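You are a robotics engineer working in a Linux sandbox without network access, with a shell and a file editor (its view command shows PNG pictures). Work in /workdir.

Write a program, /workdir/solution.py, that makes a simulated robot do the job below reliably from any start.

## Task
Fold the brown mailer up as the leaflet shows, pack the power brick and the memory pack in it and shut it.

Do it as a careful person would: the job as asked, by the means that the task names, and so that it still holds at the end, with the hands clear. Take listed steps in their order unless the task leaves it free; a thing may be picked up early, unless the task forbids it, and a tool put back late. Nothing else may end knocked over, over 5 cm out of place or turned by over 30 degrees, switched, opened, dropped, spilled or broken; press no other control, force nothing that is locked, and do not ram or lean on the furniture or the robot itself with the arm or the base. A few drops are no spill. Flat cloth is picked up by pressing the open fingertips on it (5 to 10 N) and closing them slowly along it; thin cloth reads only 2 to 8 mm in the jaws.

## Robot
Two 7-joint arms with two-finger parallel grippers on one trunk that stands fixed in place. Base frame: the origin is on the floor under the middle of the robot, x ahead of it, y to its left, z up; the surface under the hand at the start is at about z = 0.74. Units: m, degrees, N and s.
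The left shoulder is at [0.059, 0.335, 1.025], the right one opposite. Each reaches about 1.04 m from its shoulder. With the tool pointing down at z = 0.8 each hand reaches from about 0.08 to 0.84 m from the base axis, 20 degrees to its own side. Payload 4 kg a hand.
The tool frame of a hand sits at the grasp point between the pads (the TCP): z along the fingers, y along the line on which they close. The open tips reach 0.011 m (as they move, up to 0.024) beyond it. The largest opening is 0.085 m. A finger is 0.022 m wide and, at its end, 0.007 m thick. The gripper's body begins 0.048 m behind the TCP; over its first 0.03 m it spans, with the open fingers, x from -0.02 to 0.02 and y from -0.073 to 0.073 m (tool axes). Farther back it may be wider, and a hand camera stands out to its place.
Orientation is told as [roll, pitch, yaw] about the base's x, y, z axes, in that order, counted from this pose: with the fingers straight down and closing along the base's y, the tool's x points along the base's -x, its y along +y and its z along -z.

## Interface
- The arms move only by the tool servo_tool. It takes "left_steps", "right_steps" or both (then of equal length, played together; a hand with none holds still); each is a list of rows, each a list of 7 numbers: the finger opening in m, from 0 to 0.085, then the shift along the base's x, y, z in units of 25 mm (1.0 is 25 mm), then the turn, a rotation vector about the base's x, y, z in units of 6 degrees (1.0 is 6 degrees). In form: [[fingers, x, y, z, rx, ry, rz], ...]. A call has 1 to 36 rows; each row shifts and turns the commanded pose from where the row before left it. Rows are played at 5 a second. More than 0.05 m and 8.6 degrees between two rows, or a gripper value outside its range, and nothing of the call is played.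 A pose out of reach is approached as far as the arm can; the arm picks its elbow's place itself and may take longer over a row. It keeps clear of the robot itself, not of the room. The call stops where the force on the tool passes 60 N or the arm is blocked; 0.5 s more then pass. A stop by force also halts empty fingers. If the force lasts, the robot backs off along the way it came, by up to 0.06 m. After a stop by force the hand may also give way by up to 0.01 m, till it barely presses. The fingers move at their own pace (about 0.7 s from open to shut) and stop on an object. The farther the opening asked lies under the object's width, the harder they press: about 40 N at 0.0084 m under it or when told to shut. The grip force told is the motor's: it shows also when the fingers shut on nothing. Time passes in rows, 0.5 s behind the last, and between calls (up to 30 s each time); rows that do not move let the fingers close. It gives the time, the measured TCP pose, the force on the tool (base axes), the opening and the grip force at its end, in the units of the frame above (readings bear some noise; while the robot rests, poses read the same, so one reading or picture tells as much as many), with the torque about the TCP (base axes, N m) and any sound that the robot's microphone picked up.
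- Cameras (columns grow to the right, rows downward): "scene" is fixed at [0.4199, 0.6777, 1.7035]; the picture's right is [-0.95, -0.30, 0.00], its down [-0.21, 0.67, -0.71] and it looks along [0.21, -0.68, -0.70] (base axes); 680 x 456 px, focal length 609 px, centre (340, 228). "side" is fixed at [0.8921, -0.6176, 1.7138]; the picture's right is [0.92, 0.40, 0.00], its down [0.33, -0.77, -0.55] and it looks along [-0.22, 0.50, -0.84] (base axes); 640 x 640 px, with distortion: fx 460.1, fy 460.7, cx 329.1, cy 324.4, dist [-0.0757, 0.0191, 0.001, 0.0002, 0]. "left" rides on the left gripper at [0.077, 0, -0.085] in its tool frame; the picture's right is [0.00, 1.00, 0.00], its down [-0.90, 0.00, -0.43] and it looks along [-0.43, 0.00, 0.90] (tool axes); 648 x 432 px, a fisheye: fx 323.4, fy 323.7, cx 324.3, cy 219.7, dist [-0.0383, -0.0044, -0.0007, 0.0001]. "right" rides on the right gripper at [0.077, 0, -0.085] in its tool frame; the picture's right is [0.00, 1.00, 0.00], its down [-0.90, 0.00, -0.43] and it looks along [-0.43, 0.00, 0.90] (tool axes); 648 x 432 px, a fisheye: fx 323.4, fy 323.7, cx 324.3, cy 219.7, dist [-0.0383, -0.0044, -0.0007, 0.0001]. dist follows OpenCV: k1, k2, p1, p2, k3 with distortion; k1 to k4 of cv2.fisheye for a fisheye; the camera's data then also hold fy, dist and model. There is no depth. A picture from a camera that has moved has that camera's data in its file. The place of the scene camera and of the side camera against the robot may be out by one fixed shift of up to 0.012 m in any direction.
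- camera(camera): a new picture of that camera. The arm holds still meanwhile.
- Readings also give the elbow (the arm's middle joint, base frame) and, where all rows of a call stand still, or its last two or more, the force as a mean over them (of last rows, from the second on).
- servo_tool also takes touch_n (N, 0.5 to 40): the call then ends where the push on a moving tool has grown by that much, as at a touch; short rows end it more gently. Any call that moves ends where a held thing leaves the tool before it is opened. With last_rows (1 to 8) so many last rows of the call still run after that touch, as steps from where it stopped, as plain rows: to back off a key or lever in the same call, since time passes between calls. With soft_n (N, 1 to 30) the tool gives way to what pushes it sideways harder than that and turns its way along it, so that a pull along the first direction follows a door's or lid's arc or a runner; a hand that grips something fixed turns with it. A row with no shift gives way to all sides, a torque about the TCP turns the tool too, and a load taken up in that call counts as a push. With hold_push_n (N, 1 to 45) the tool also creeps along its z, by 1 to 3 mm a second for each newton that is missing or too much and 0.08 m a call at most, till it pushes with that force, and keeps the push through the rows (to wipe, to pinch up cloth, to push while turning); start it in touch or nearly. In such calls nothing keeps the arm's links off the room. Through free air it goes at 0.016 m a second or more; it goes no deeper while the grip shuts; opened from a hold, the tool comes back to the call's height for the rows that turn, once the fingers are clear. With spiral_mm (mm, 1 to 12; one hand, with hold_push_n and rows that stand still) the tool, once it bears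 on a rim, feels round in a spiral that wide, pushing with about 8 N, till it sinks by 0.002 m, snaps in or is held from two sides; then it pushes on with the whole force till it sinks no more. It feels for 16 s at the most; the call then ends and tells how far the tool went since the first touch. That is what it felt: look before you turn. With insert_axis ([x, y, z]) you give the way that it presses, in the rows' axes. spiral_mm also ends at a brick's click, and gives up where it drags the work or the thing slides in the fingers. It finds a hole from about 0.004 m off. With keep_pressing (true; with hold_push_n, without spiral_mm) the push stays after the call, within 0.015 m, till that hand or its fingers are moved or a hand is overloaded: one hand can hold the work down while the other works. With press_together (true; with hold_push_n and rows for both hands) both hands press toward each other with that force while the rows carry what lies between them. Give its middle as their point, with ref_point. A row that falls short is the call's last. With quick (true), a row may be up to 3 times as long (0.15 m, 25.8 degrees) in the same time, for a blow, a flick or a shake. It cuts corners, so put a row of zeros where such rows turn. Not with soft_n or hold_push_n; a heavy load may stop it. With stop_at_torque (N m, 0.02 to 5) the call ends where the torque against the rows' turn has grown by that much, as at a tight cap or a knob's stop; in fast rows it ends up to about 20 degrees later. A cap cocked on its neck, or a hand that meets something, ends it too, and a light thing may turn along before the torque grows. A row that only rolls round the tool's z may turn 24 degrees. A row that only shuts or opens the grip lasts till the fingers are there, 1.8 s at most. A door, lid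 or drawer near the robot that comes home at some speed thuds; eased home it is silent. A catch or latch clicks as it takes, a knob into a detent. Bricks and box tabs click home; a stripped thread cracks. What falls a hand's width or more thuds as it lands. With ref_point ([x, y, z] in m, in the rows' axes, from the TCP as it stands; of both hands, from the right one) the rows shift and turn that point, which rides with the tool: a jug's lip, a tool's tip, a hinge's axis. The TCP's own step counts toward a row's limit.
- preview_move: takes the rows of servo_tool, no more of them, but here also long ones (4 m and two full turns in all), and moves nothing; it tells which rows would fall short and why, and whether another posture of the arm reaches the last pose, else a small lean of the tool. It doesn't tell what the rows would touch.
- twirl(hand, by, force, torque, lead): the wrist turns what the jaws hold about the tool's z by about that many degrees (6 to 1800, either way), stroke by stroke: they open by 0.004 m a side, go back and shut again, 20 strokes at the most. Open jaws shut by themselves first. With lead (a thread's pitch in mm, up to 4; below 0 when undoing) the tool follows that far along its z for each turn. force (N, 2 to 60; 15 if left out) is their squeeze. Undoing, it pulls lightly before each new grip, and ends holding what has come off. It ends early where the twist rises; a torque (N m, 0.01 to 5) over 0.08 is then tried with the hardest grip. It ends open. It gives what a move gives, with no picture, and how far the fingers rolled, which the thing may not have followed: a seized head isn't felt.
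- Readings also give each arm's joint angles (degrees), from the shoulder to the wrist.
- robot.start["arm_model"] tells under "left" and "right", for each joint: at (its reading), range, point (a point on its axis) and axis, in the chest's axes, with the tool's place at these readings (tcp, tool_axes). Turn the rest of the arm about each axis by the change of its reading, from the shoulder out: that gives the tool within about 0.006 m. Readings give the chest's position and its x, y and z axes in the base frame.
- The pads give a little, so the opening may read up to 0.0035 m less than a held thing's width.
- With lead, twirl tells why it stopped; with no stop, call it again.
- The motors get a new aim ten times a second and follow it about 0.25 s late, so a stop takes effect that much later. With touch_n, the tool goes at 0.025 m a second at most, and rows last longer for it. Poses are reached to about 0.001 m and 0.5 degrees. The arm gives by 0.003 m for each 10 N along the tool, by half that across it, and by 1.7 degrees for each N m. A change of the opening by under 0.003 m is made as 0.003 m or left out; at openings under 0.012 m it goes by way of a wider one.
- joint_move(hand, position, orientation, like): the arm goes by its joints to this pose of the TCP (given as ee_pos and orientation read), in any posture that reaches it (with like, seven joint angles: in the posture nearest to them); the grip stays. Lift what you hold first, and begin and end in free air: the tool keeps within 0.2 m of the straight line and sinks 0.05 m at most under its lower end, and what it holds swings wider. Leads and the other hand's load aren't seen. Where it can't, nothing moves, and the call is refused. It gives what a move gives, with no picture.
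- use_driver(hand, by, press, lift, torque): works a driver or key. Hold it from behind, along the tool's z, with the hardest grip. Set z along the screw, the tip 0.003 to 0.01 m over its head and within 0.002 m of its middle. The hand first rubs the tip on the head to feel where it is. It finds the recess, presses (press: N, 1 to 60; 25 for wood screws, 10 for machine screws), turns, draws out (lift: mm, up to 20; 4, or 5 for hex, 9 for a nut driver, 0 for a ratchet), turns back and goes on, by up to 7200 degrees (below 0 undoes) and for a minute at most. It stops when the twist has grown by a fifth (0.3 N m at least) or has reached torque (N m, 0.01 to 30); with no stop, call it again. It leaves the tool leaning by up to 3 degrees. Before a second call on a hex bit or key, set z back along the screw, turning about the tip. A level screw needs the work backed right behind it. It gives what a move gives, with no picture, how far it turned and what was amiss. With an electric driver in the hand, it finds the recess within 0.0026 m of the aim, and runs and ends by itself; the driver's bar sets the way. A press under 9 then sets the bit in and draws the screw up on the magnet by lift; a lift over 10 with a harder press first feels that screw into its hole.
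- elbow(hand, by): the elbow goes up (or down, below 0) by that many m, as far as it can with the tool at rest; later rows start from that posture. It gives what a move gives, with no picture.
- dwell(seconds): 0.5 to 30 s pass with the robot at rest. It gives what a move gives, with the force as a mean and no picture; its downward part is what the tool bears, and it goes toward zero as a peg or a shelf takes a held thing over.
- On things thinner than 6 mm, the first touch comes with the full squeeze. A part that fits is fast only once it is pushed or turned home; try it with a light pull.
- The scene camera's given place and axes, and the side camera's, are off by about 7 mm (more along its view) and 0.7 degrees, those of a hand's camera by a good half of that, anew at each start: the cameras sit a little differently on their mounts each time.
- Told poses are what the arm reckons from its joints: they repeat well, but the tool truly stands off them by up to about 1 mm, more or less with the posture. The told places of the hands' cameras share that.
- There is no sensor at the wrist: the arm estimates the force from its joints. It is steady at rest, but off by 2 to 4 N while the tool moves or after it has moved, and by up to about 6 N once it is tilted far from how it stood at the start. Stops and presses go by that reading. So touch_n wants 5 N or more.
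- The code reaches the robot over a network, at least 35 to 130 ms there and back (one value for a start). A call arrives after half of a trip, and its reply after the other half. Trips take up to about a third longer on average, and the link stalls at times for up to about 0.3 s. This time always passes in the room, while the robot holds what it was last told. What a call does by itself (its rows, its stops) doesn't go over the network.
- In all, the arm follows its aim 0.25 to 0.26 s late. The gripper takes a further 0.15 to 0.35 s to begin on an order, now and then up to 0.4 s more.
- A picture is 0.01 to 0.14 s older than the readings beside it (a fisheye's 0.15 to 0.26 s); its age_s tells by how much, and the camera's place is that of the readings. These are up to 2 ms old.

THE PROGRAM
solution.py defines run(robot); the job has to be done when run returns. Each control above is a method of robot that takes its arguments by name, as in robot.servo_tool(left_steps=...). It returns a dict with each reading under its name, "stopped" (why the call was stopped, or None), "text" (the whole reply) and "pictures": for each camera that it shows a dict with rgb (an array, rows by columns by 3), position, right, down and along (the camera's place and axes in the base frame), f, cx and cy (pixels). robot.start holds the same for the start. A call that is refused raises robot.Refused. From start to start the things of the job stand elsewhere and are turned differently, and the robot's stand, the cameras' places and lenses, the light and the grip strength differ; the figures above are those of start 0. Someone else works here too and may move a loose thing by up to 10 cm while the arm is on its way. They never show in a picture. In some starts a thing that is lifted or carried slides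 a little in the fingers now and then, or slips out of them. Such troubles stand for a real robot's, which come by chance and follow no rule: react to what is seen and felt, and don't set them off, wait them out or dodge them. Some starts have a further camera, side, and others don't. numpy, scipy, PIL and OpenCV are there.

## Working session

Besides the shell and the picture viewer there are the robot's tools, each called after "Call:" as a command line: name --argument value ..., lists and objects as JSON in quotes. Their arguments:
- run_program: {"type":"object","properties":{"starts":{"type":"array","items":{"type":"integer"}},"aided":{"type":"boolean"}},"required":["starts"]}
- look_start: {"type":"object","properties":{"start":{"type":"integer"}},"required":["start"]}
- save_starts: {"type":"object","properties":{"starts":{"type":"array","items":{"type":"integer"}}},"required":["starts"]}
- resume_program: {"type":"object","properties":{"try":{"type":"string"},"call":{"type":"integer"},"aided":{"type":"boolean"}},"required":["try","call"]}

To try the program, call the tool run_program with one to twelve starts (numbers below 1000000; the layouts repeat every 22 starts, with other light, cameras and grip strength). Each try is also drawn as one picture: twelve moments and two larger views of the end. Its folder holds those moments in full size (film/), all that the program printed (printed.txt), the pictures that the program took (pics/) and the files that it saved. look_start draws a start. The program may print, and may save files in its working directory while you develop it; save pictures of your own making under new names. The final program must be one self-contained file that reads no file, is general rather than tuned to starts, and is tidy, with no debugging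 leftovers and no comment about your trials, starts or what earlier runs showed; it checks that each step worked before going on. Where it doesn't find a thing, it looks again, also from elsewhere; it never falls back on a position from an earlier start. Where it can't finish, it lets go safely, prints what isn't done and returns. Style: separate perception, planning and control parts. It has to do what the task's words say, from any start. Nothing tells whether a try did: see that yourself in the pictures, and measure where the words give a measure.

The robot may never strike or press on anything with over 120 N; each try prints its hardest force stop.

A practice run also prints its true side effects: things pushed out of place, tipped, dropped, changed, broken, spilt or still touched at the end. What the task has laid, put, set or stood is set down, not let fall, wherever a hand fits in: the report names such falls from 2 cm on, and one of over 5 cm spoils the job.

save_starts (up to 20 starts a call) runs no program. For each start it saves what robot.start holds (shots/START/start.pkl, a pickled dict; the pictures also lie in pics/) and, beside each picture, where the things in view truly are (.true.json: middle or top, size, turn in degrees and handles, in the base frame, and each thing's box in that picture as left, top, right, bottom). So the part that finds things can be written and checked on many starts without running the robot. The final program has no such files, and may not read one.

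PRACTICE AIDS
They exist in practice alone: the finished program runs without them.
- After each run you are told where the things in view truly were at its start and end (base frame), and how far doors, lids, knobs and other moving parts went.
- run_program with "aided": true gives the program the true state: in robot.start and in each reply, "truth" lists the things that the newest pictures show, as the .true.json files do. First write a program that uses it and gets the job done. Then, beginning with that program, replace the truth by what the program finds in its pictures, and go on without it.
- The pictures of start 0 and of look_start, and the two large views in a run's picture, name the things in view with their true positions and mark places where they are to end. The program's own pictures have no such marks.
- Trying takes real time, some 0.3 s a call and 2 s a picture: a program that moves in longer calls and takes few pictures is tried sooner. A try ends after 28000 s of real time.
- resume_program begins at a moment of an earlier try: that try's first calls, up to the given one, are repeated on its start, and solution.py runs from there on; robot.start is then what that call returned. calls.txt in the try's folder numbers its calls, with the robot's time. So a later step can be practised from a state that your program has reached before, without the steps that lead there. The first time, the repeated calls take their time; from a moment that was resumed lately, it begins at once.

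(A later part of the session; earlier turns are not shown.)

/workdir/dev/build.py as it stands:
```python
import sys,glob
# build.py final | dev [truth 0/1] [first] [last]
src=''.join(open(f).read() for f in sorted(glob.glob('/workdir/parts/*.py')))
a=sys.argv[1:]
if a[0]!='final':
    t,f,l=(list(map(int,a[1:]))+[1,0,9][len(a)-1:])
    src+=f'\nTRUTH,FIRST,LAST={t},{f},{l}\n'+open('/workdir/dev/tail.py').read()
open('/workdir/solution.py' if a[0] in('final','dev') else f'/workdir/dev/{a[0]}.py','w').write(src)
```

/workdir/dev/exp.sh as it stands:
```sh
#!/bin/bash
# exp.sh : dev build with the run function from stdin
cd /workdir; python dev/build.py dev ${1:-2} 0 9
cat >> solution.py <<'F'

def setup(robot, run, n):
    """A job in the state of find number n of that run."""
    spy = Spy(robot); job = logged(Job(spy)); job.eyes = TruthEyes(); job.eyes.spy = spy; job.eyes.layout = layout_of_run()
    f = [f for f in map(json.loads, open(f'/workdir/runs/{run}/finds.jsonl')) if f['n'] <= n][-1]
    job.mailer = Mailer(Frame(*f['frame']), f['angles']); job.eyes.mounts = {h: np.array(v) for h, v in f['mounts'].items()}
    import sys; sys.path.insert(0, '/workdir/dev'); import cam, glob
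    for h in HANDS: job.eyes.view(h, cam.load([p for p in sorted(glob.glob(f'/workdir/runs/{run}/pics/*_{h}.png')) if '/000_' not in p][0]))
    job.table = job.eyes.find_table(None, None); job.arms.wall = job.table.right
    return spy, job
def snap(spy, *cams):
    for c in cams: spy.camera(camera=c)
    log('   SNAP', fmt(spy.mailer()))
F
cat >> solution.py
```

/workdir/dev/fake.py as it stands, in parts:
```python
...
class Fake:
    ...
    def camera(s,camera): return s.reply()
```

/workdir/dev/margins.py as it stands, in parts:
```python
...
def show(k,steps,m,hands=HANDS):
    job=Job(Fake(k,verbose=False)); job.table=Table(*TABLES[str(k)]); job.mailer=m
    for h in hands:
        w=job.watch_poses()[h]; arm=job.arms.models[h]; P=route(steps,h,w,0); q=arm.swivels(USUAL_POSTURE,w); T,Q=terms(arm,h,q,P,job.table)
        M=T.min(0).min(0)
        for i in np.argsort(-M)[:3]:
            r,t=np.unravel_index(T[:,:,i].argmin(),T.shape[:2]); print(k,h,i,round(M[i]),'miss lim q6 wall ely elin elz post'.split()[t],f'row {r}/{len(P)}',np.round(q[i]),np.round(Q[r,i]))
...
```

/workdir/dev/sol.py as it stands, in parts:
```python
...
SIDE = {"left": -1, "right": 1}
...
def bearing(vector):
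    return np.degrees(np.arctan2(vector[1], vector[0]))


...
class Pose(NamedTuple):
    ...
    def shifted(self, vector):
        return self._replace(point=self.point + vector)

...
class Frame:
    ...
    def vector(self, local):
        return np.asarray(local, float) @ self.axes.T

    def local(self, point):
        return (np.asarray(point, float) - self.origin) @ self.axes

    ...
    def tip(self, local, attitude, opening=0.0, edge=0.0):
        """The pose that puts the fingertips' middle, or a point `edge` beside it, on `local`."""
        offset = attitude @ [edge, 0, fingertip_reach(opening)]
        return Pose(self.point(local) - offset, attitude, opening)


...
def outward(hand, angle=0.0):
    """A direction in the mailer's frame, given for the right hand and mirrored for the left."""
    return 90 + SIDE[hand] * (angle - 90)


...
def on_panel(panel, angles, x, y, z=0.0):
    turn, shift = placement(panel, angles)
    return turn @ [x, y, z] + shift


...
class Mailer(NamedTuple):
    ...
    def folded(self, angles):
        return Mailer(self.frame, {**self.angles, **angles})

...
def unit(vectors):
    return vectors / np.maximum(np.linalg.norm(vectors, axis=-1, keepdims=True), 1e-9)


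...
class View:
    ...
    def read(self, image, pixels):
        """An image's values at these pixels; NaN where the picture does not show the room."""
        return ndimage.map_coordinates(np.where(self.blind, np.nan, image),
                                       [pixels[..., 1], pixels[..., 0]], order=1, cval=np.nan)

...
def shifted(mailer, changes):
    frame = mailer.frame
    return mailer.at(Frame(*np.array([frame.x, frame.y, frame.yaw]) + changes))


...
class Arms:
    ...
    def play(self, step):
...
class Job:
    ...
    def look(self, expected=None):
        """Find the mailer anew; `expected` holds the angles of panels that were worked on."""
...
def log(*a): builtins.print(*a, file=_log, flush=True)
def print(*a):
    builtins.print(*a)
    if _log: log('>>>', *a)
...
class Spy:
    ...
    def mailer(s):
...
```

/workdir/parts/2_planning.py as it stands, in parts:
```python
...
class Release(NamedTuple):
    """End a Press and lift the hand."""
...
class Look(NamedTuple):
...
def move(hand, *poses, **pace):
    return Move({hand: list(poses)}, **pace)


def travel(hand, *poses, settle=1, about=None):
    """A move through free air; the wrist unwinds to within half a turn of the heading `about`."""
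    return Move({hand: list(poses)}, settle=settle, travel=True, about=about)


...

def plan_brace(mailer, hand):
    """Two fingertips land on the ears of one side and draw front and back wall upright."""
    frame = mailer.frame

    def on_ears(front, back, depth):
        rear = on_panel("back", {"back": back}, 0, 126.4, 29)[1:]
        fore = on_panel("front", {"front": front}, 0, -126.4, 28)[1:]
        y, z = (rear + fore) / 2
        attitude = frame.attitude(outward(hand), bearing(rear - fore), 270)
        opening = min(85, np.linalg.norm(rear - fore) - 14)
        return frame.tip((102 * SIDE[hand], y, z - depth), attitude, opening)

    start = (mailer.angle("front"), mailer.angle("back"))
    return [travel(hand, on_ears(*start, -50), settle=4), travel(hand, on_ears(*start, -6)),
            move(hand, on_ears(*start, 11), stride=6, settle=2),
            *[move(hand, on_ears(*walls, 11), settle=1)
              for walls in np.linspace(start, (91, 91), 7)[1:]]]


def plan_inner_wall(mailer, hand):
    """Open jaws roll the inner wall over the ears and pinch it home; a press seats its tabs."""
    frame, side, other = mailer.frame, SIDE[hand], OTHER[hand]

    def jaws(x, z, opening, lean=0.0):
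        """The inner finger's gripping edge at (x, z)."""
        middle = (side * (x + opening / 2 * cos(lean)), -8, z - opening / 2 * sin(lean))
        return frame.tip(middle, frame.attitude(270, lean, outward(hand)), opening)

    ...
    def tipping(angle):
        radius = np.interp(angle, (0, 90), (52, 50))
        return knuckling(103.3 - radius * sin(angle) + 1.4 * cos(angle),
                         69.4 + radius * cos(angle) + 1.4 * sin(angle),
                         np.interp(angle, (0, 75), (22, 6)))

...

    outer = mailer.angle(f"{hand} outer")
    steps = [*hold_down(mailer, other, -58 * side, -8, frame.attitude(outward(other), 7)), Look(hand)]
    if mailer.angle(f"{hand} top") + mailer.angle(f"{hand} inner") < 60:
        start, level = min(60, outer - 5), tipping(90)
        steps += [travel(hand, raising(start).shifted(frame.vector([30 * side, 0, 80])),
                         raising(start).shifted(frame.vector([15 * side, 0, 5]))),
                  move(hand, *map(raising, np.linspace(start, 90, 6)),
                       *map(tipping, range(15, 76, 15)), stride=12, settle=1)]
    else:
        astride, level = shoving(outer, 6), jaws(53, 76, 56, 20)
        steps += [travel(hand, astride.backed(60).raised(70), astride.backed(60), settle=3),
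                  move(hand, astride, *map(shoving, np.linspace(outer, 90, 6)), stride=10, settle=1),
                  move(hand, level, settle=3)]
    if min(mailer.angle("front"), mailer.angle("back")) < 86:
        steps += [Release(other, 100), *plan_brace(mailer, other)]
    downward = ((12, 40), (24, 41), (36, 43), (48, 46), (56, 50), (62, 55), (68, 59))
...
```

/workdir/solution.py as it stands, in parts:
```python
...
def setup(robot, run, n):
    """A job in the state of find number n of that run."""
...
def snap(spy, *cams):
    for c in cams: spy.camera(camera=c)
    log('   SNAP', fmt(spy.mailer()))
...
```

View /workdir/view/a.png

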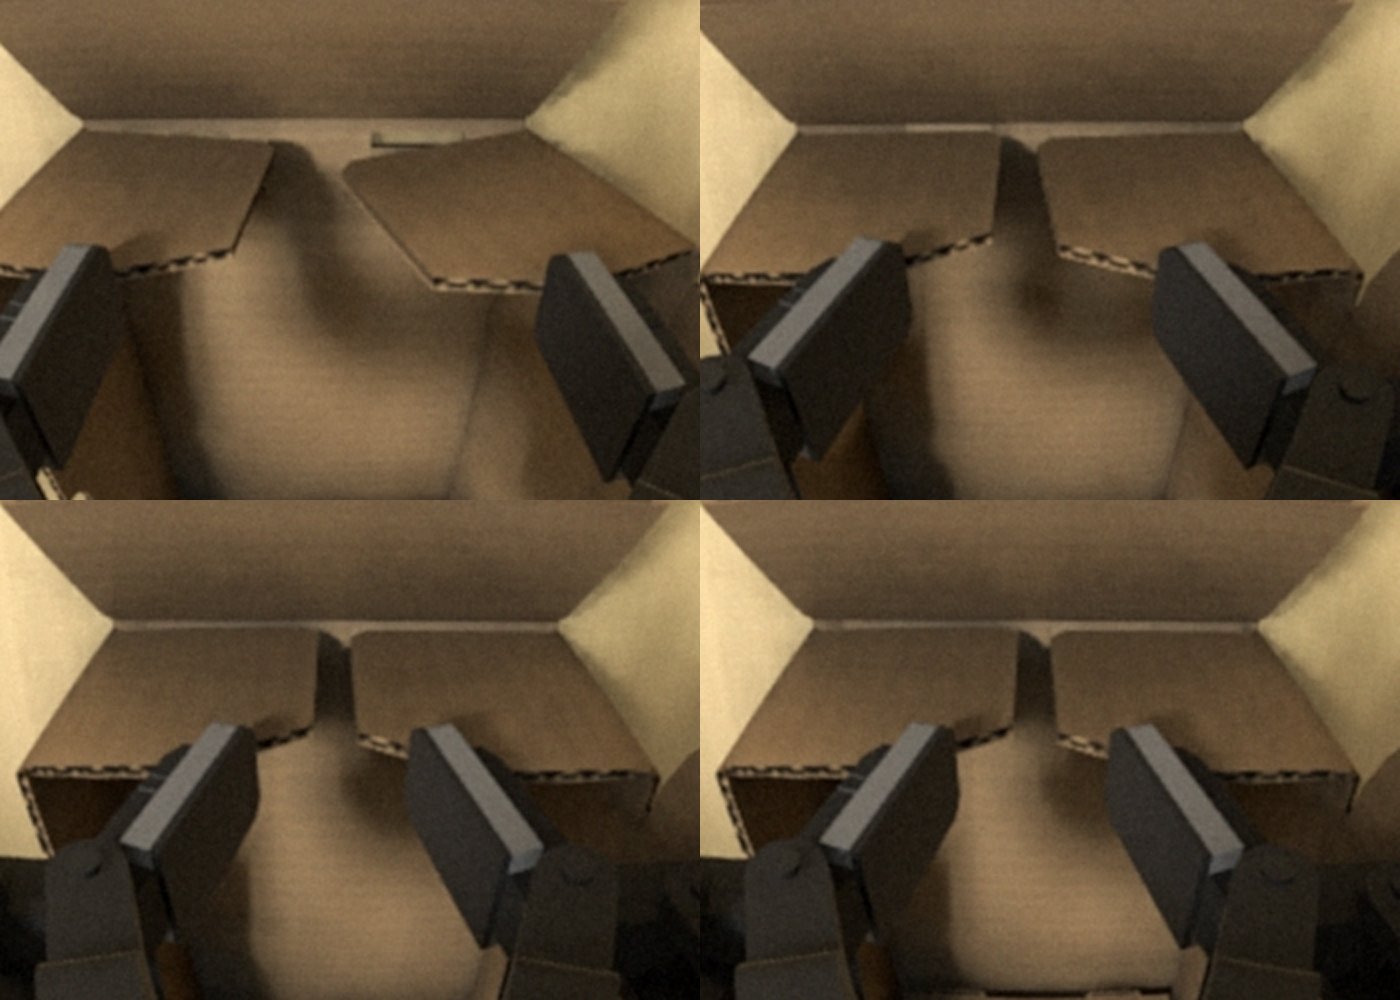

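```bash
cd /workdir && python - <<'E'
s=open('parts/2_planning.py').read()
old=s[s.index('def plan_brace(mailer, hand):'):s.index('def plan_inner_wall')]
new='''def plan_brace(mailer, hand):
    """Two fingertips land on the ears of one side and draw the back, then the front wall upright."""
    frame = mailer.frame

    def on_ears(front, back, hover=0, depth=5.5):
        rear = on_panel("back", {"back": back}, 0, 126.4, 21)[1:]
        fore = on_panel("front", {"front": front}, 0, -126.4, 21)[1:] + (0, hover)
        span = min(99, np.linalg.norm(rear - fore))
        y, z = rear + unit(fore - rear) * span / 2
        attitude = frame.attitude(outward(hand), bearing(rear - fore), 270)
        return frame.tip((101 * SIDE[hand], y, z - depth), attitude, span - 14)

    front, back = mailer.angle("front"), mailer.angle("back")
    return [travel(hand, on_ears(front, back, 9, -50), settle=4),
            travel(hand, on_ears(front, back, 9, -6)),
            move(hand, on_ears(front, back, 9), stride=4, settle=1),
            move(hand, *[on_ears(front, angle, 9) for angle in np.linspace(back, 90, 9)], settle=1),
            move(hand, on_ears(front, 90), stride=2, settle=1),
            *[move(hand, on_ears(angle, 90, depth=6.5), settle=1)
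              for angle in np.linspace(front, 91, 5)[1:]]]


'''
open('parts/2_planning.py','w').write(s.replace(old,new))
E
cat > /tmp/e1.py <<'E'
def run(robot):
    spy, job = setup(robot, '055_start14', 238)
    m = shifted(job.mailer, ERR).folded({'front': job.mailer.angle('front') + DA[0], 'back': job.mailer.angle('back') + DA[1]})
    steps = plan_inner_wall(m, 'right')
    i = [k for k, s in enumerate(steps) if isinstance(s, Release)][0]; nb = len(plan_brace(m, 'left'))
    for k, s in enumerate(steps[i + 1:i + 1 + nb]):
        job.arms.play(s)
        if k in (2, 3, 4, nb - 1): snap(spy, 'left')
    for s in plan_inner_wall(job.mailer, 'right')[i + 1 + nb:]: job.arms.play(s)
    job.look({'right outer': 90, 'right top': 92, 'right inner': 87, 'front': 90, 'back': 90})
E
(echo "ERR,DA=(0,0,0),(0,0)"; cat /tmp/e1.py) | dev/exp.sh
cat > dev/show.sh <<'E'
#!/bin/bash
# show.sh RUN : compact log; the last four pictures of camera $2 go to view/a.png
cd /workdir; cut -c1-170 runs/$1/log.txt | sed -e 's/ e-\?[0-9]* / /g' -e 's/servo //' -e 's/; the comm.*//' -e 's/ [0-9]*s / /' -e 's/ | $//' -e 's/ *! stopped in row.*left the tool/   STOP/' | grep -v "SNAP\|table"
E
chmod +x dev/show.sh
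```

```text
(no output)
```

Call:
resume_program --try "055_start14" --call 238

```text
start 14: the program crashed; ended at 636 s after 4 calls; force stops 0; side effects: mailer left back ear is still touched; mailer right inner is still touched; picture: runs/057_start14/film.png
truly, at the start (base frame, m): brown mailer middle [0.557, 0.087, 0.741], turned -69.0 degrees; power brick middle [0.634, 0.39, 0.752], turned -59.0 degrees; brown mailer inside top [0.561, 0.088, 0.743], turned -69.0 degrees; memory pack middle [0.699, -0.349, 0.749], turned 80.0 degrees; brown mailer left wall top middle [0.493, 0.249, 0.741], turned to 0.0 degrees (shut 90.0, open 0.0); brown mailer left outer wall middle [0.507, 0.215, 0.741], turned to 0.0 degrees (shut 90.0, open 0.0); brown mailer left inner wall middle [0.48, 0.284, 0.741], turned to 0.0 degrees (shut 90.0, open 0.0); brown mailer left back ear middle [0.598, 0.24, 0.741], turned to 0.0 degrees (shut 90.0, open 0.0); brown mailer right front ear middle [0.516, -0.067, 0.741], turned to -0.0 degrees (shut 90.0, open 0.0); brown mailer right inner wall middle [0.634, -0.11, 0.741], turned to 0.0 degrees (shut 90.0, open 0.0); brown mailer left front ear middle [0.423, 0.171, 0.741], turned to -0.0 degrees (shut 90.0, open 0.0); brown mailer right wall top middle [0.621, -0.076, 0.741], turned to 0.0 degrees (shut 90.0, open 0.0); brown mailer right outer wall middle [0.607, -0.041, 0.741], turned to 0.0 degrees (shut 90.0, open 0.0); brown mailer left lid wing middle [0.691, 0.265, 0.741], turned to 0.0 degrees (shut 90.0, open 0.0); brown mailer back wall middle [0.646, 0.121, 0.741], turned to -0.0 degrees (shut 90.0, open 0.0); brown mailer front wall middle [0.468, 0.052, 0.741], turned to 0.0 degrees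 (shut 90.0, open 0.0)
truly, at the end (base frame, m): brown mailer middle [0.55, 0.06, 0.741], turned -89.0 degrees; power brick middle [0.723, 0.421, 0.752], turned 53.0 degrees; brown mailer inside top [0.554, 0.06, 0.743], turned -89.0 degrees; memory pack middle [0.699, -0.349, 0.749], turned 80.0 degrees; brown mailer right wall top middle [0.551, -0.037, 0.812], turned to 51.5 degrees (shut 90.0, open 0.0); brown mailer right inner wall middle [0.551, -0.002, 0.822], turned to 20.3 degrees (shut 90.0, open 0.0); brown mailer left back ear middle [0.596, 0.161, 0.782], turned to 88.6 degrees (shut 90.0, open 0.0); brown mailer left wall top middle [0.547, 0.213, 0.793], turned to 1.3 degrees (shut 90.0, open 0.0); brown mailer right outer wall middle [0.551, -0.042, 0.776], turned to 92.8 degrees (shut 90.0, open 0.0); brown mailer left outer wall middle [0.547, 0.187, 0.766], turned to 46.4 degrees (shut 90.0, open 0.0); brown mailer right front ear middle [0.509, -0.034, 0.779], turned to 103.3 degrees (shut 90.0, open 0.0); brown mailer left front ear middle [0.507, 0.159, 0.779], turned to 89.3 degrees (shut 90.0, open 0.0); brown mailer left inner wall middle [0.547, 0.237, 0.821], turned to 1.3 degrees (shut 90.0, open 0.0); brown mailer right back ear middle [0.6, -0.032, 0.782], turned to 104.1 degrees (shut 90.0, open 0.0); brown mailer left lid wing middle [0.656, 0.179, 0.861], turned to 0.9 degrees (shut 90.0, open 0.0); brown mailer right lid wing middle [0.66, -0.056, 0.861], turned to 0.0 degrees (shut 90.0, open 0.0)
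truly, parts that move: brown mailer left wall top turns from 90 (shut) to 0 (open) degrees: 0 at the start, 0 to 1.3 on the way, 1.3 at the end; brown mailer left outer wall turns from 90 (shut) to 0 (open) degrees: 0 at the start, 0 to 46.4 on the way, 46.4 at the end; brown mailer left inner wall turns from 90 (shut) to 0 (open) degrees: 0 at the start, 0 to 1.3 on the way, 1.3 at the end; brown mailer left back ear turns from 90 (shut) to 0 (open) degrees: 0 at the start, 0 to 88.6 on the way, 88.6 at the end; brown mailer right front ear turns from 90 (shut) to 0 (open) degrees: -0 at the start, -0 to 104.6 on the way, 103.3 at the end; brown mailer right inner wall turns from 90 (shut) to 0 (open) degrees: 0 at the start, 0 to 20.3 on the way, 20.3 at the end; brown mailer left front ear turns from 90 (shut) to 0 (open) degrees: -0 at the start, -0 to 89.3 on the way, 89.3 at the end; brown mailer right wall top turns from 90 (shut) to 0 (open) degrees: 0 at the start, 0 to 51.6 on the way, 51.5 at the end
Traceback (most recent call last):
  File "solution.py", line 2290, in run
    if k in (2, 3, 4, nb - 1): snap(spy, 'left')
                               ~~~~^^^^^^^^^^^^^
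  File "solution.py", line 2281, in snap
    log('   SNAP', fmt(spy.mailer()))
                       ~~~~~~~~~~^^
  File "solution.py", line 2172, in mailer
    m = s.truth['brown mailer']; A = [(0, 0)]; B = [m['centre'][:2]]
        ~~~~~~~^^^^^^^^^^^^^^^^
KeyError: 'brown mailer'
```

Call:
resume_program --try "055_start14" --call 238 --aided true

```text
start 14: the program ran to its end; ended at 680 s after 30 calls; force stops 0; side effects: none; picture: runs/058_start14/film.png
truly, at the start (base frame, m): brown mailer middle [0.557, 0.087, 0.741], turned -69.0 degrees; power brick middle [0.634, 0.39, 0.752], turned -59.0 degrees; brown mailer inside top [0.561, 0.088, 0.743], turned -69.0 degrees; memory pack middle [0.699, -0.349, 0.749], turned 80.0 degrees; brown mailer left wall top middle [0.493, 0.249, 0.741], turned to 0.0 degrees (shut 90.0, open 0.0); brown mailer left outer wall middle [0.507, 0.215, 0.741], turned to 0.0 degrees (shut 90.0, open 0.0); brown mailer left inner wall middle [0.48, 0.284, 0.741], turned to 0.0 degrees (shut 90.0, open 0.0); brown mailer left back ear middle [0.598, 0.24, 0.741], turned to 0.0 degrees (shut 90.0, open 0.0); brown mailer right front ear middle [0.516, -0.067, 0.741], turned to -0.0 degrees (shut 90.0, open 0.0); brown mailer right inner wall middle [0.634, -0.11, 0.741], turned to 0.0 degrees (shut 90.0, open 0.0); brown mailer left front ear middle [0.423, 0.171, 0.741], turned to -0.0 degrees (shut 90.0, open 0.0); brown mailer right wall top middle [0.621, -0.076, 0.741], turned to 0.0 degrees (shut 90.0, open 0.0); brown mailer right outer wall middle [0.607, -0.041, 0.741], turned to 0.0 degrees (shut 90.0, open 0.0); brown mailer left lid wing middle [0.691, 0.265, 0.741], turned to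 0.0 degrees (shut 90.0, open 0.0); brown mailer back wall middle [0.646, 0.121, 0.741], turned to -0.0 degrees (shut 90.0, open 0.0); brown mailer front wall middle [0.468, 0.052, 0.741], turned to 0.0 degrees (shut 90.0, open 0.0)
truly, at the end (base frame, m): brown mailer middle [0.55, 0.059, 0.741], turned -89.0 degrees; power brick middle [0.723, 0.421, 0.752], turned 53.0 degrees; brown mailer inside top [0.554, 0.059, 0.743], turned -89.0 degrees; memory pack middle [0.699, -0.349, 0.749], turned 80.0 degrees; brown mailer left lid wing middle [0.616, 0.177, 0.87], turned to -0.6 degrees (shut 90.0, open 0.0); brown mailer right lid wing middle [0.62, -0.057, 0.87], turned to 0.0 degrees (shut 90.0, open 0.0); brown mailer left inner wall middle [0.547, 0.237, 0.82], turned to 1.2 degrees (shut 90.0, open 0.0); brown mailer left wall top middle [0.547, 0.212, 0.792], turned to 1.1 degrees (shut 90.0, open 0.0); brown mailer tuck flap middle [0.622, 0.06, 0.959], turned to 1.1 degrees (shut 90.0, open 0.0); brown mailer right wall top middle [0.552, -0.042, 0.809], turned to 93.1 degrees (shut 90.0, open 0.0); brown mailer left outer wall middle [0.548, 0.186, 0.766], turned to 45.3 degrees (shut 90.0, open 0.0); brown mailer right outer wall middle [0.552, -0.045, 0.776], turned to 89.6 degrees (shut 90.0, open 0.0); brown mailer left front ear middle [0.515, 0.159, 0.774], turned to 87.1 degrees (shut 90.0, open 0.0); brown mailer right front ear middle [0.519, -0.042, 0.774], turned to 89.6 degrees (shut 90.0, open 0.0); brown mailer right inner wall middle [0.552, -0.038, 0.776], turned to 86.3 degrees (shut 90.0, open 0.0); brown mailer left back ear middle [0.583, 0.161, 0.775], turned to 87.2 degrees (shut 90.0, open 0.0)
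truly, parts that move: brown mailer left wall top turns from 90 (shut) to 0 (open) degrees: 0 at the start, 0 to 1.3 on the way, 1.1 at the end; brown mailer left outer wall turns from 90 (shut) to 0 (open) degrees: 0 at the start, 0 to 46.4 on the way, 45.3 at the end; brown mailer left inner wall turns from 90 (shut) to 0 (open) degrees: 0 at the start, 0 to 1.3 on the way, 1.2 at the end; brown mailer left back ear turns from 90 (shut) to 0 (open) degrees: 0 at the start, 0 to 89.4 on the way, 87.2 at the end; brown mailer right front ear turns from 90 (shut) to 0 (open) degrees: -0 at the start, -0 to 104.6 on the way, 89.6 at the end; brown mailer right inner wall turns from 90 (shut) to 0 (open) degrees: 0 at the start, 0 to 109.2 on the way, 86.3 at the end; brown mailer left front ear turns from 90 (shut) to 0 (open) degrees: -0 at the start, -0 to 89.8 on the way, 87.1 at the end; brown mailer right wall top turns from 90 (shut) to 0 (open) degrees: 0 at the start, 0 to 98.8 on the way, 93.1 at the end
```

```bash
cd /workdir && cat > dev/last4.py <<'E'
import cv2,glob,sys,numpy as np
fs=sorted(glob.glob(f'/workdir/runs/{sys.argv[1]}/pics/*_{sys.argv[2]}.png')); fs=[f for f in fs if '/000_' not in f]; idx=list(map(int,sys.argv[3:]))
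ims=[cv2.resize(cv2.imread(fs[i])[150:400,120:530],None,fx=1.5,fy=1.5,interpolation=cv2.INTER_CUBIC) for i in idx]
cv2.imwrite('/workdir/view/a.png',np.vstack([np.hstack(ims[i:i+2]) for i in range(0,len(ims),2)]))
E
dev/show.sh 058_start14; python dev/last4.py 058_start14 left -5 -4 -3 -2
```

```text
[1] L6(-99,15,123) f[0,-1,0] g85 | (549.6,60.0,-89.2) front=78 LFE=89 LBE=88 LO=46 RFE=104 RBE=104 RO=93 RT=52 RI=20
[2] L3(-99,15,79) f[0,0,0] g85 | (549.7,60.0,-89.2) back=68
[3] L4(-98,17,72) f[1,0,5] g86 | LBE=89
[5] L10(-98,-4,72) f[-1,1,7] g82 | (549.0,60.0,-89.0) RFE=97 RBE=102 RO=91 RT=56 RI=19
[7] L4(-98,-5,68) f[0,0,8] g80 | RFE=93 RBE=90 RO=90 RT=57
[9] L2(-98,-3,67) f[-1,-1,9] g77 | LFE=90 RFE=90
[10] L2(-98,-2,66) f[-1,-2,9] g72 | LFE=89 RI=18
[11] L2(-98,0,66) f[-1,-2,8] g69 | RT=58
[12] L2(-98,2,65) f[0,-2,8] g66
[14] R15(90,-8,19) f[-1,-1,3] g36 | (549.1,60.0,-88.9) front=91 RT=99 RI=55
[15] R3(92,-9,13) f[-3,1,0] g33 | RI=61
[16] R13(101,-9,14) f[-2,-1,2] g9 | (550.1,58.3,-88.9) LFE=87 LBE=88 LO=45 RT=71 RI=109
[17] R5(101,-9,15) f[0,-2,0] g30 | LBE=87 RT=78 RI=102
[18] R3(101,-9,97) f[1,-2,-2] g30 | (550.0,58.3,-89.0) RI=101
[19] R4(99,-9,89) f[0,1,1] g0
[20] R2(97,-9,76) f[2,-1,0] g0
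[21] R8(96,-9,70) f[4,-5,22] g0 | RT=94 RI=86
   ! heard: click, click
[22] R2(98,-9,131) f[-1,-1,-2] g0 | (550.2,58.4,-88.8) back=88 RT=93
[23] L3(-98,1,81) f[1,0,0] g65 | (550.0,58.7,-89.0)
   STOP
[24] L1(-99,1,85) f[1,0,-2] g65
[25] L4(-100,0,195) f[0,-1,-1] g65 | (550.2,58.6,-88.8)
[26] L24(-228,-9,270) f[1,0,0] g0
[27] R36(231,-16,264) f[0,-1,-1] g0 | (550.0,58.7,-89.0)
[28] R4(231,-16,270) f[0,-1,-1] g0
  look (550.0,58.7,-89.0) front=91 back=88 LFE=87 LBE=87 LO=45 RFE=90 RBE=90 RO=90 RT=93 RI=86 q0.95 ERR [-0.9 -1.7 +0.1] RFE-3 RBE-3 RT-10 RI+9
```

View /workdir/view/a.png

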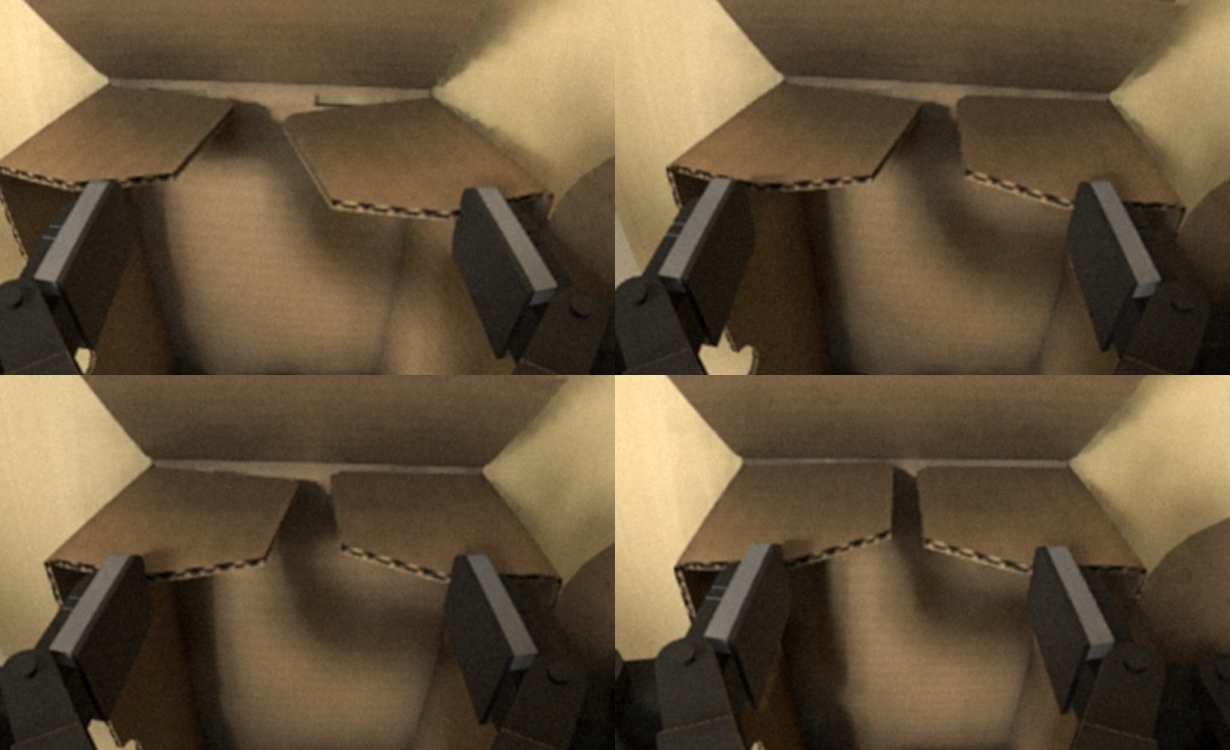

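```bash
cd /workdir && python - <<'E'
s=open('parts/2_planning.py').read()
s=s.replace("def on_ears(front, back, hover=0, depth=5.5):","def on_ears(front, back, hover=0, depth=7):")
s=s.replace("np.linspace(back, 90, 9)], settle=1),\n            move(hand, on_ears(front, 90), stride=2, settle=1),\n            *[move(hand, on_ears(angle, 90, depth=6.5), settle=1)",
"np.linspace(back, 92, 9)], settle=1),\n            move(hand, on_ears(front, 92), stride=2, settle=1),\n            *[move(hand, on_ears(angle, 92), settle=1)")
s=s.replace("on_ears(front, back, 9","on_ears(front, back, 10").replace("on_ears(front, angle, 9)","on_ears(front, angle, 10)")
open('parts/2_planning.py','w').write(s)
E
dev/exp.sh <<'E'
def angles(spy):
    M = spy.mailer(); out = {}
    for w, sg in (('front', -1), ('back', 1)):
        p = M.frame.local(np.array(spy.truth[f'left {w} ear']['centre']) * 1000)
        out[w] = round(float(90 - np.degrees((sg * p[1] - 33.0) / 34)), 1)
    return out
def run(robot):
    spy, job = setup(robot, '055_start14', 238)
    for n, (e, da) in enumerate((((3, 0, 0), (2, -3)), ((-3, 3, 0), (-3, 3)), ((3, 3, 1), (-3, -3)), ((-3, -2, -1), (3, 3)))):
        m = shifted(job.mailer, e).folded({'front': 78 + da[0], 'back': (75 if n else 68) + da[1]})
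        for s in plan_brace(m, 'left'): job.arms.play(s)
        spy.camera(camera='left'); log('ANGLES', angles(spy))
        if n < 3: job.arms.play(Release('left', 60))
    steps = plan_inner_wall(job.mailer, 'right'); i = [k for k, s in enumerate(steps) if isinstance(s, Release)][0]
    for s in steps[i + 1 + len(plan_brace(m, 'left')):][:3]: job.arms.play(s)
E
```

```text
(no output)
```

Call:
resume_program --try "055_start14" --call 238 --aided true

```text
start 14: the program ran to its end; ended at 706 s after 52 calls; force stops 0; side effects: mailer left front ear is still touched; mailer left back ear is still touched; mailer right side is still touched; mailer right inner is still touched; mailer lid is still touched; picture: runs/059_start14/film.png
truly, at the start (base frame, m): brown mailer middle [0.557, 0.087, 0.741], turned -69.0 degrees; power brick middle [0.634, 0.39, 0.752], turned -59.0 degrees; brown mailer inside top [0.561, 0.088, 0.743], turned -69.0 degrees; memory pack middle [0.699, -0.349, 0.749], turned 80.0 degrees; brown mailer left wall top middle [0.493, 0.249, 0.741], turned to 0.0 degrees (shut 90.0, open 0.0); brown mailer left outer wall middle [0.507, 0.215, 0.741], turned to 0.0 degrees (shut 90.0, open 0.0); brown mailer left inner wall middle [0.48, 0.284, 0.741], turned to 0.0 degrees (shut 90.0, open 0.0); brown mailer left back ear middle [0.598, 0.24, 0.741], turned to 0.0 degrees (shut 90.0, open 0.0); brown mailer right front ear middle [0.516, -0.067, 0.741], turned to -0.0 degrees (shut 90.0, open 0.0); brown mailer right inner wall middle [0.634, -0.11, 0.741], turned to 0.0 degrees (shut 90.0, open 0.0); brown mailer left front ear middle [0.423, 0.171, 0.741], turned to -0.0 degrees (shut 90.0, open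 0.0); brown mailer right wall top middle [0.621, -0.076, 0.741], turned to 0.0 degrees (shut 90.0, open 0.0); brown mailer right outer wall middle [0.607, -0.041, 0.741], turned to 0.0 degrees (shut 90.0, open 0.0); brown mailer left lid wing middle [0.691, 0.265, 0.741], turned to 0.0 degrees (shut 90.0, open 0.0); brown mailer back wall middle [0.646, 0.121, 0.741], turned to -0.0 degrees (shut 90.0, open 0.0); brown mailer front wall middle [0.468, 0.052, 0.741], turned to 0.0 degrees (shut 90.0, open 0.0)
truly, at the end (base frame, m): brown mailer middle [0.55, 0.06, 0.741], turned -89.0 degrees; power brick middle [0.723, 0.421, 0.752], turned 53.0 degrees; brown mailer inside top [0.554, 0.06, 0.743], turned -89.0 degrees; memory pack middle [0.699, -0.349, 0.749], turned 80.0 degrees; brown mailer right inner wall middle [0.551, -0.037, 0.778], turned to 109.0 degrees (shut 90.0, open 0.0); brown mailer right outer wall middle [0.551, -0.044, 0.776], turned to 89.9 degrees (shut 90.0, open 0.0); brown mailer right front ear middle [0.515, -0.041, 0.775], turned to 89.6 degrees (shut 90.0, open 0.0); brown mailer right wall top middle [0.551, -0.04, 0.811], turned to 71.1 degrees (shut 90.0, open 0.0); brown mailer right back ear middle [0.585, -0.04, 0.775], turned to 89.6 degrees (shut 90.0, open 0.0); brown mailer left front ear middle [0.513, 0.161, 0.775], turned to 85.6 degrees (shut 90.0, open 0.0); brown mailer left back ear middle [0.583, 0.161, 0.775], turned to 87.3 degrees (shut 90.0, open 0.0); brown mailer left outer wall middle [0.548, 0.188, 0.765], turned to 43.6 degrees (shut 90.0, open 0.0); brown mailer left wall top middle [0.548, 0.215, 0.791], turned to 1.0 degrees (shut 90.0, open 0.0); brown mailer left inner wall middle [0.547, 0.241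, 0.817], turned to 1.0 degrees (shut 90.0, open 0.0); brown mailer left lid wing middle [0.614, 0.178, 0.87], turned to -1.3 degrees (shut 90.0, open 0.0); brown mailer front wall middle [0.487, 0.059, 0.775], turned to 87.4 degrees (shut 90.0, open 0.0)
truly, parts that move: brown mailer left wall top turns from 90 (shut) to 0 (open) degrees: 0 at the start, 0 to 1.3 on the way, 1 at the end; brown mailer left outer wall turns from 90 (shut) to 0 (open) degrees: 0 at the start, 0 to 46.4 on the way, 43.6 at the end; brown mailer left inner wall turns from 90 (shut) to 0 (open) degrees: 0 at the start, 0 to 1.3 on the way, 1 at the end; brown mailer left back ear turns from 90 (shut) to 0 (open) degrees: 0 at the start, 0 to 91.2 on the way, 87.3 at the end; brown mailer right front ear turns from 90 (shut) to 0 (open) degrees: -0 at the start, -0 to 105.9 on the way, 89.6 at the end; brown mailer right inner wall turns from 90 (shut) to 0 (open) degrees: 0 at the start, 0 to 109 on the way, 109 at the end; brown mailer left front ear turns from 90 (shut) to 0 (open) degrees: -0 at the start, -0 to 89.7 on the way, 85.6 at the end; brown mailer right wall top turns from 90 (shut) to 0 (open) degrees: 0 at the start, 0 to 98.1 on the way, 71.1 at the end
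```

```bash
cd /workdir && dev/show.sh 059_start14 | grep -B1 "ANGLES\|STOP\|R15" | sed 's/ | .*//' ; python dev/last4.py 059_start14 left -4 -3 -2 -1
```

```text
[9] L2(-99,20,66) f[0,0,11] g65
ANGLES {'front': 74.7, 'back': 79.6}
--
[19] L2(-102,7,68) f[0,-1,2] g72
   STOP
--
[22] L2(-101,12,66) f[-1,-1,13] g65
ANGLES {'front': 80.9, 'back': 83.4}
--
[34] L2(-99,2,65) f[0,-2,8] g63
ANGLES {'front': 91.8, 'back': 88.2}
[36] L3(-99,3,84) f[1,0,0] g62
   STOP
--
[47] L2(-92,-5,65) f[1,-5,11] g64
ANGLES {'front': 91.1, 'back': 88.9}
[49] R15(90,-8,39) f[-1,0,0] g43
   STOP
```

View /workdir/view/a.png

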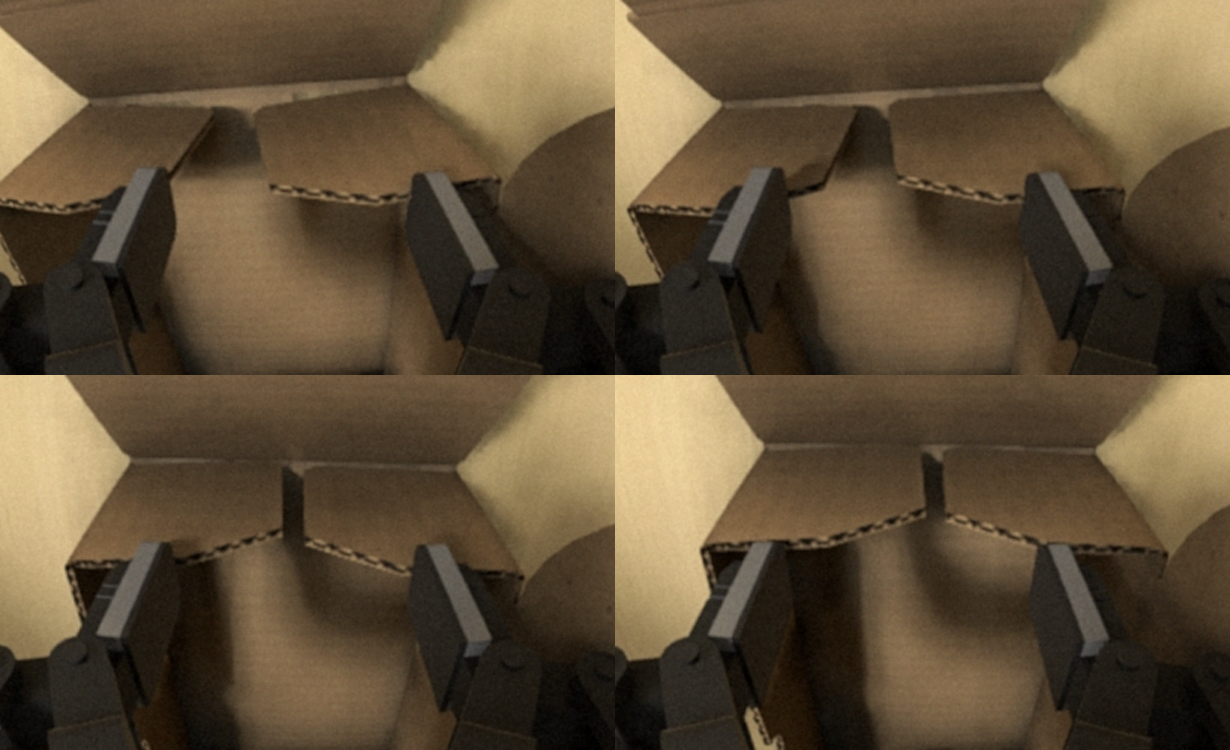

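```bash
cd /workdir && dev/show.sh 059_start14 | sed 's/ | .*//' | head -28; python - <<'E'
import json,numpy as np
for l in list(open('/workdir/runs/059_start14/calls.jsonl'))[:10]:
    c=json.loads(l); r=c['r']; S=np.array(c['kw']['left_steps']); print(c['n'],np.round(S[:,1:4].sum(0)*25,1),np.round(S[:,4:].sum(0)*6,1),r['left_ee_pos'],r['left_orientation'],r['left_joint angles'],r['t'])
print(r['right_ee_pos'],r['right_orientation'],r['right_joint angles'])
E
```

```text
[1] L6(-99,22,123) f[0,-1,-1] g85
[2] L3(-98,21,79) f[-1,-1,1] g85
[3] L5(-99,25,70) f[0,1,5] g86
[4] L10(-99,15,73) f[-1,0,12] g78
[5] L4(-99,13,68) f[-1,2,10] g78
[6] L2(-99,16,68) f[-1,0,10] g75
[7] L2(-99,17,67) f[1,0,11] g71
[8] L2(-99,19,67) f[0,-1,11] g68
[9] L2(-99,20,66) f[0,0,11] g65
ANGLES {'front': 74.7, 'back': 79.6}
[11] L4(-98,20,86) f[1,-1,0] g64
[12] L2(-99,20,125) f[0,-1,0] g64
[13] L6(-103,16,124) f[0,0,-1] g85
[14] L3(-102,15,79) f[1,0,0] g85
[15] L5(-102,16,72) f[-1,-2,6] g86
[16] L10(-102,3,73) f[0,2,8] g86
[17] L4(-102,2,69) f[0,0,12] g84
[18] L2(-102,5,68) f[0,0,12] g76
[19] L2(-102,7,68) f[0,-1,2] g72
   STOP
[20] L2(-102,9,67) f[-1,-1,13] g73
[21] L2(-101,10,67) f[-1,-1,13] g70
[22] L2(-101,12,66) f[-1,-1,13] g65
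ANGLES {'front': 80.9, 'back': 83.4}
[24] L4(-100,13,85) f[1,-1,-1] g64
[25] L2(-100,12,124) f[0,0,-1] g64
[26] L6(-100,13,123) f[0,-1,0] g85
[27] L3(-99,13,79) f[1,0,1] g85
1 [31.8 41.5  5.5] [ 6.9  5.4 -0.3] [0.5711, 0.1594, 0.8738] [-4.8, 0.2, -88.5] [25.9, 43.4, 15.5, 75.9, -12.7, 67.0, -100.1] 632.9
2 [ -0.1  -0.2 -43.5] [-0.2 -0.2 -0.3] [0.5703, 0.1588, 0.8305] [-4.5, -0.2, -89.0] [25.5, 46.3, 14.7, 79.1, -13.8, 60.7, -98.5] 634.1
3 [  0.7   0.4 -13.2] [0.2 0.1 0.2] [0.574, 0.1591, 0.8206] [-3.9, 0.1, -88.9] [25.8, 47.1, 14.9, 79.4, -13.8, 59.0, -98.7] 635.7
4 [-26.2  -0.6   2. ] [-0.1  3.8  0. ] [0.5499, 0.1586, 0.8266] [-6.7, -0.3, -88.6] [25.8, 45.7, 14.5, 81.4, -14.2, 61.1, -98.7] 638.2
5 [-1.5 -0.  -4.5] [ 0.1 -6.3 -0. ] [0.5471, 0.1582, 0.8218] [-1.0, -0.1, -88.6] [28.2, 42.6, 15.3, 88.9, -13.7, 51.2, -99.3] 639.6
6 [1.6 0.  0.8] [ 0.  -0.3  0. ] [0.5495, 0.1582, 0.8228] [-0.7, -0.2, -88.5] [28.1, 42.6, 15.3, 88.7, -13.8, 51.2, -99.3] 641.1
7 [1.5 0.  0.6] [ 0.  -0.4  0. ] [0.5507, 0.1584, 0.8235] [0.1, -0.2, -88.5] [28.4, 42.3, 15.5, 89.3, -13.7, 50.2, -99.5] 642.1
8 [1.4 0.  0.5] [ 0.  -0.5 -0. ] [0.5519, 0.1583, 0.8242] [0.4, -0.1, -88.6] [28.5, 42.3, 15.6, 89.2, -13.6, 50.0, -99.5] 643.6
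9 [1.4 0.  0.3] [ 0.  -0.7  0. ] [0.553, 0.1583, 0.8242] [1.2, -0.1, -88.5] [28.8, 41.9, 15.7, 89.9, -13.6, 48.9, -99.7] 644.6
11 [ 3.9 -0.5 27.1] [-0.1 -1.5  0.3] [0.554, 0.1577, 0.8441] [1.2, 0.0, -88.5] [29.3, 40.3, 16.4, 88.8, -13.0, 51.6, -100.2] 646.1
[0.5437, -0.0342, 0.84] [6.3, 0.2, 1.3] [8.8, 50.1, -36.9, 79.5, 26.8, 56.3, 132.6]
```

```bash
cd /workdir && dev/show.sh 059_start14 | grep "^\[" | sed -n '3,5p;9,11p;14,21p;27,34p;39,48p'
```

```text
[3] L5(-99,25,70) f[0,1,5] g86 | LBE=89
[4] L10(-99,15,73) f[-1,0,12] g78 | (542.7,58.1,-84.7) back=76 LBE=91 LO=45 RFE=106
[5] L4(-99,13,68) f[-1,2,10] g78 | (543.0,58.0,-84.5) back=79 RFE=104 RBE=106 RT=53
[9] L2(-99,20,66) f[0,0,11] g65
[11] L4(-98,20,86) f[1,-1,0] g64 | (542.7,58.0,-85.0) LBE=89 RFE=102 RBE=102 RO=92
[12] L2(-99,20,125) f[0,-1,0] g64 | (543.0,58.0,-85.0) RFE=101 RBE=101 RT=55
[15] L5(-102,16,72) f[-1,-2,6] g86 | RFE=98
[16] L10(-102,3,73) f[0,2,8] g86 | LBE=88 LW=-4 RBE=98 RO=91 RT=57
[17] L4(-102,2,69) f[0,0,12] g84 | LW=-3 RFE=96
[18] L2(-102,5,68) f[0,0,12] g76 | LFE=90 RFE=95 RBE=97 RT=58
[19] L2(-102,7,68) f[0,-1,2] g72 | (543.0,59.3,-85.0) LFE=89 RFE=94 RBE=93 RI=17
[20] L2(-102,9,67) f[-1,-1,13] g73 | LW=-2 RFE=93 RBE=92 RT=57
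[21] L2(-101,10,67) f[-1,-1,13] g70 | LW=-3 RFE=92 RO=90 RT=58
[22] L2(-101,12,66) f[-1,-1,13] g65 | RFE=91
[29] L10(-99,-6,73) f[1,1,7] g86 | LBE=89 RBE=90
[30] L4(-99,-7,67) f[0,-2,8] g83
[31] L2(-99,-5,67) f[-1,-2,8] g78
[32] L2(-99,-3,66) f[0,-2,8] g72 | LFE=88
[33] L2(-99,0,66) f[0,-1,9] g68 | RT=57
[34] L2(-99,2,65) f[0,-2,8] g63
[36] L3(-99,3,84) f[1,0,0] g62 | LBE=87
[37] L1(-98,2,84) f[1,-1,-1] g62
[42] L10(-93,-9,70) f[1,-1,7] g76 | LBE=89
[43] L4(-93,-9,66) f[0,-2,8] g75 | LBE=88
[44] L2(-93,-9,67) f[0,-2,8] g81 | LFE=87
[45] L2(-93,-6,65) f[0,-1,9] g68
[46] L2(-92,-5,65) f[1,-2,8] g67 | LFE=88 LBE=89
[47] L2(-92,-5,65) f[1,-5,11] g64
[49] R15(90,-8,39) f[-1,0,0] g43 | (550.3,63.3,-90.0) LBE=88 RO=88 RT=94 RI=44
[50] R5(92,-8,20) f[1,-2,1] g36 | (550.3,63.4,-90.3) front=90 RO=89 RT=98 RI=57
[51] R3(91,-7,14) f[-4,-1,1] g33 | (550.3,59.9,-90.2) RI=60
[52] R13(101,-8,14) f[-4,1,1] g10 | (549.6,59.7,-89.2) front=87 LFE=86 LBE=87 RO=90 RT=71 RI=109
```

```bash
cd /workdir && python - <<'E'
s=open('parts/2_planning.py').read()
old=s[s.index('    def on_ears(front, back, hover=0, depth=7):'):s.index('def plan_inner_wall')]
new='''    def on_ears(front, back, front_depth, back_depth):
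        rear = on_panel("back", {"back": back}, 0, 126.4, 24)[1:] - (0, back_depth)
        fore = on_panel("front", {"front": front}, 0, -126.4, 22)[1:] - (0, front_depth)
        span = min(99, np.linalg.norm(rear - fore))
        y, z = rear + unit(fore - rear) * span / 2
        attitude = frame.attitude(outward(hand), bearing(rear - fore), 270)
        return frame.tip((101 * SIDE[hand], y, z), attitude, span - 14)

    front, back = mailer.angle("front"), mailer.angle("back")
    return [travel(hand, on_ears(front, back, -62, -50), settle=4),
            travel(hand, on_ears(front, back, -18, -6)),
            move(hand, on_ears(front, back, -2, 10), stride=4, settle=1),
            move(hand, *[on_ears(front, angle, -2, 10) for angle in np.linspace(back, 92, 9)],
                 settle=1),
            move(hand, on_ears(front, 92, 7, 7), stride=2, settle=1),
            *[move(hand, on_ears(angle, 92, 7, 7), settle=1)
              for angle in np.linspace(front, 91, 5)[1:]]]


'''
s=s.replace(old,new)
s=s.replace('''                       *map(tipping, range(15, 76, 15)), stride=12, settle=1)]''','''                       *map(tipping, range(15, 76, 15)), stride=12, settle=1),
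                  move(hand, tipping(75).shifted(frame.vector([3 * side, 0, 0])), settle=1)]''')
open('parts/2_planning.py','w').write(s)
E
dev/exp.sh <<'E'
def angles(spy):
    M = spy.mailer(); out = {}
    for w, sg in (('front', -1), ('back', 1)):
        p = M.frame.local(np.array(spy.truth[f'left {w} ear']['centre']) * 1000)
        out[w] = round(float(90 - np.degrees((sg * p[1] - 33.0) / 34)), 1)
    return out
def run(robot):
    spy, job = setup(robot, '055_start14', 238)
    job.arms.play(move('right', job.arms.aims['right'].shifted(job.mailer.frame.vector([3, 0, -1])), settle=1))
    for n, (e, da) in enumerate((((3, 0, 0), (2, -3)), ((-3, 3, 0), (-3, 3)), ((3, 3, 1), (-3, -3)), ((-3, -2, -1), (3, 3)))):
        m = shifted(job.mailer, e).folded({'front': 78 + da[0], 'back': (74 if n else 68) + da[1]})
        for s in plan_brace(m, 'left'): job.arms.play(s)
        spy.camera(camera='left'); log('ANGLES', angles(spy))
        if n < 3: job.arms.play(Release('left', 60))
    steps = plan_inner_wall(job.mailer, 'right'); i = [k for k, s in enumerate(steps) if isinstance(s, Release)][0]
    for s in steps[i + 1 + len(plan_brace(m, 'left')):][:3]: job.arms.play(s)
E
```

```text
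(no output)
```

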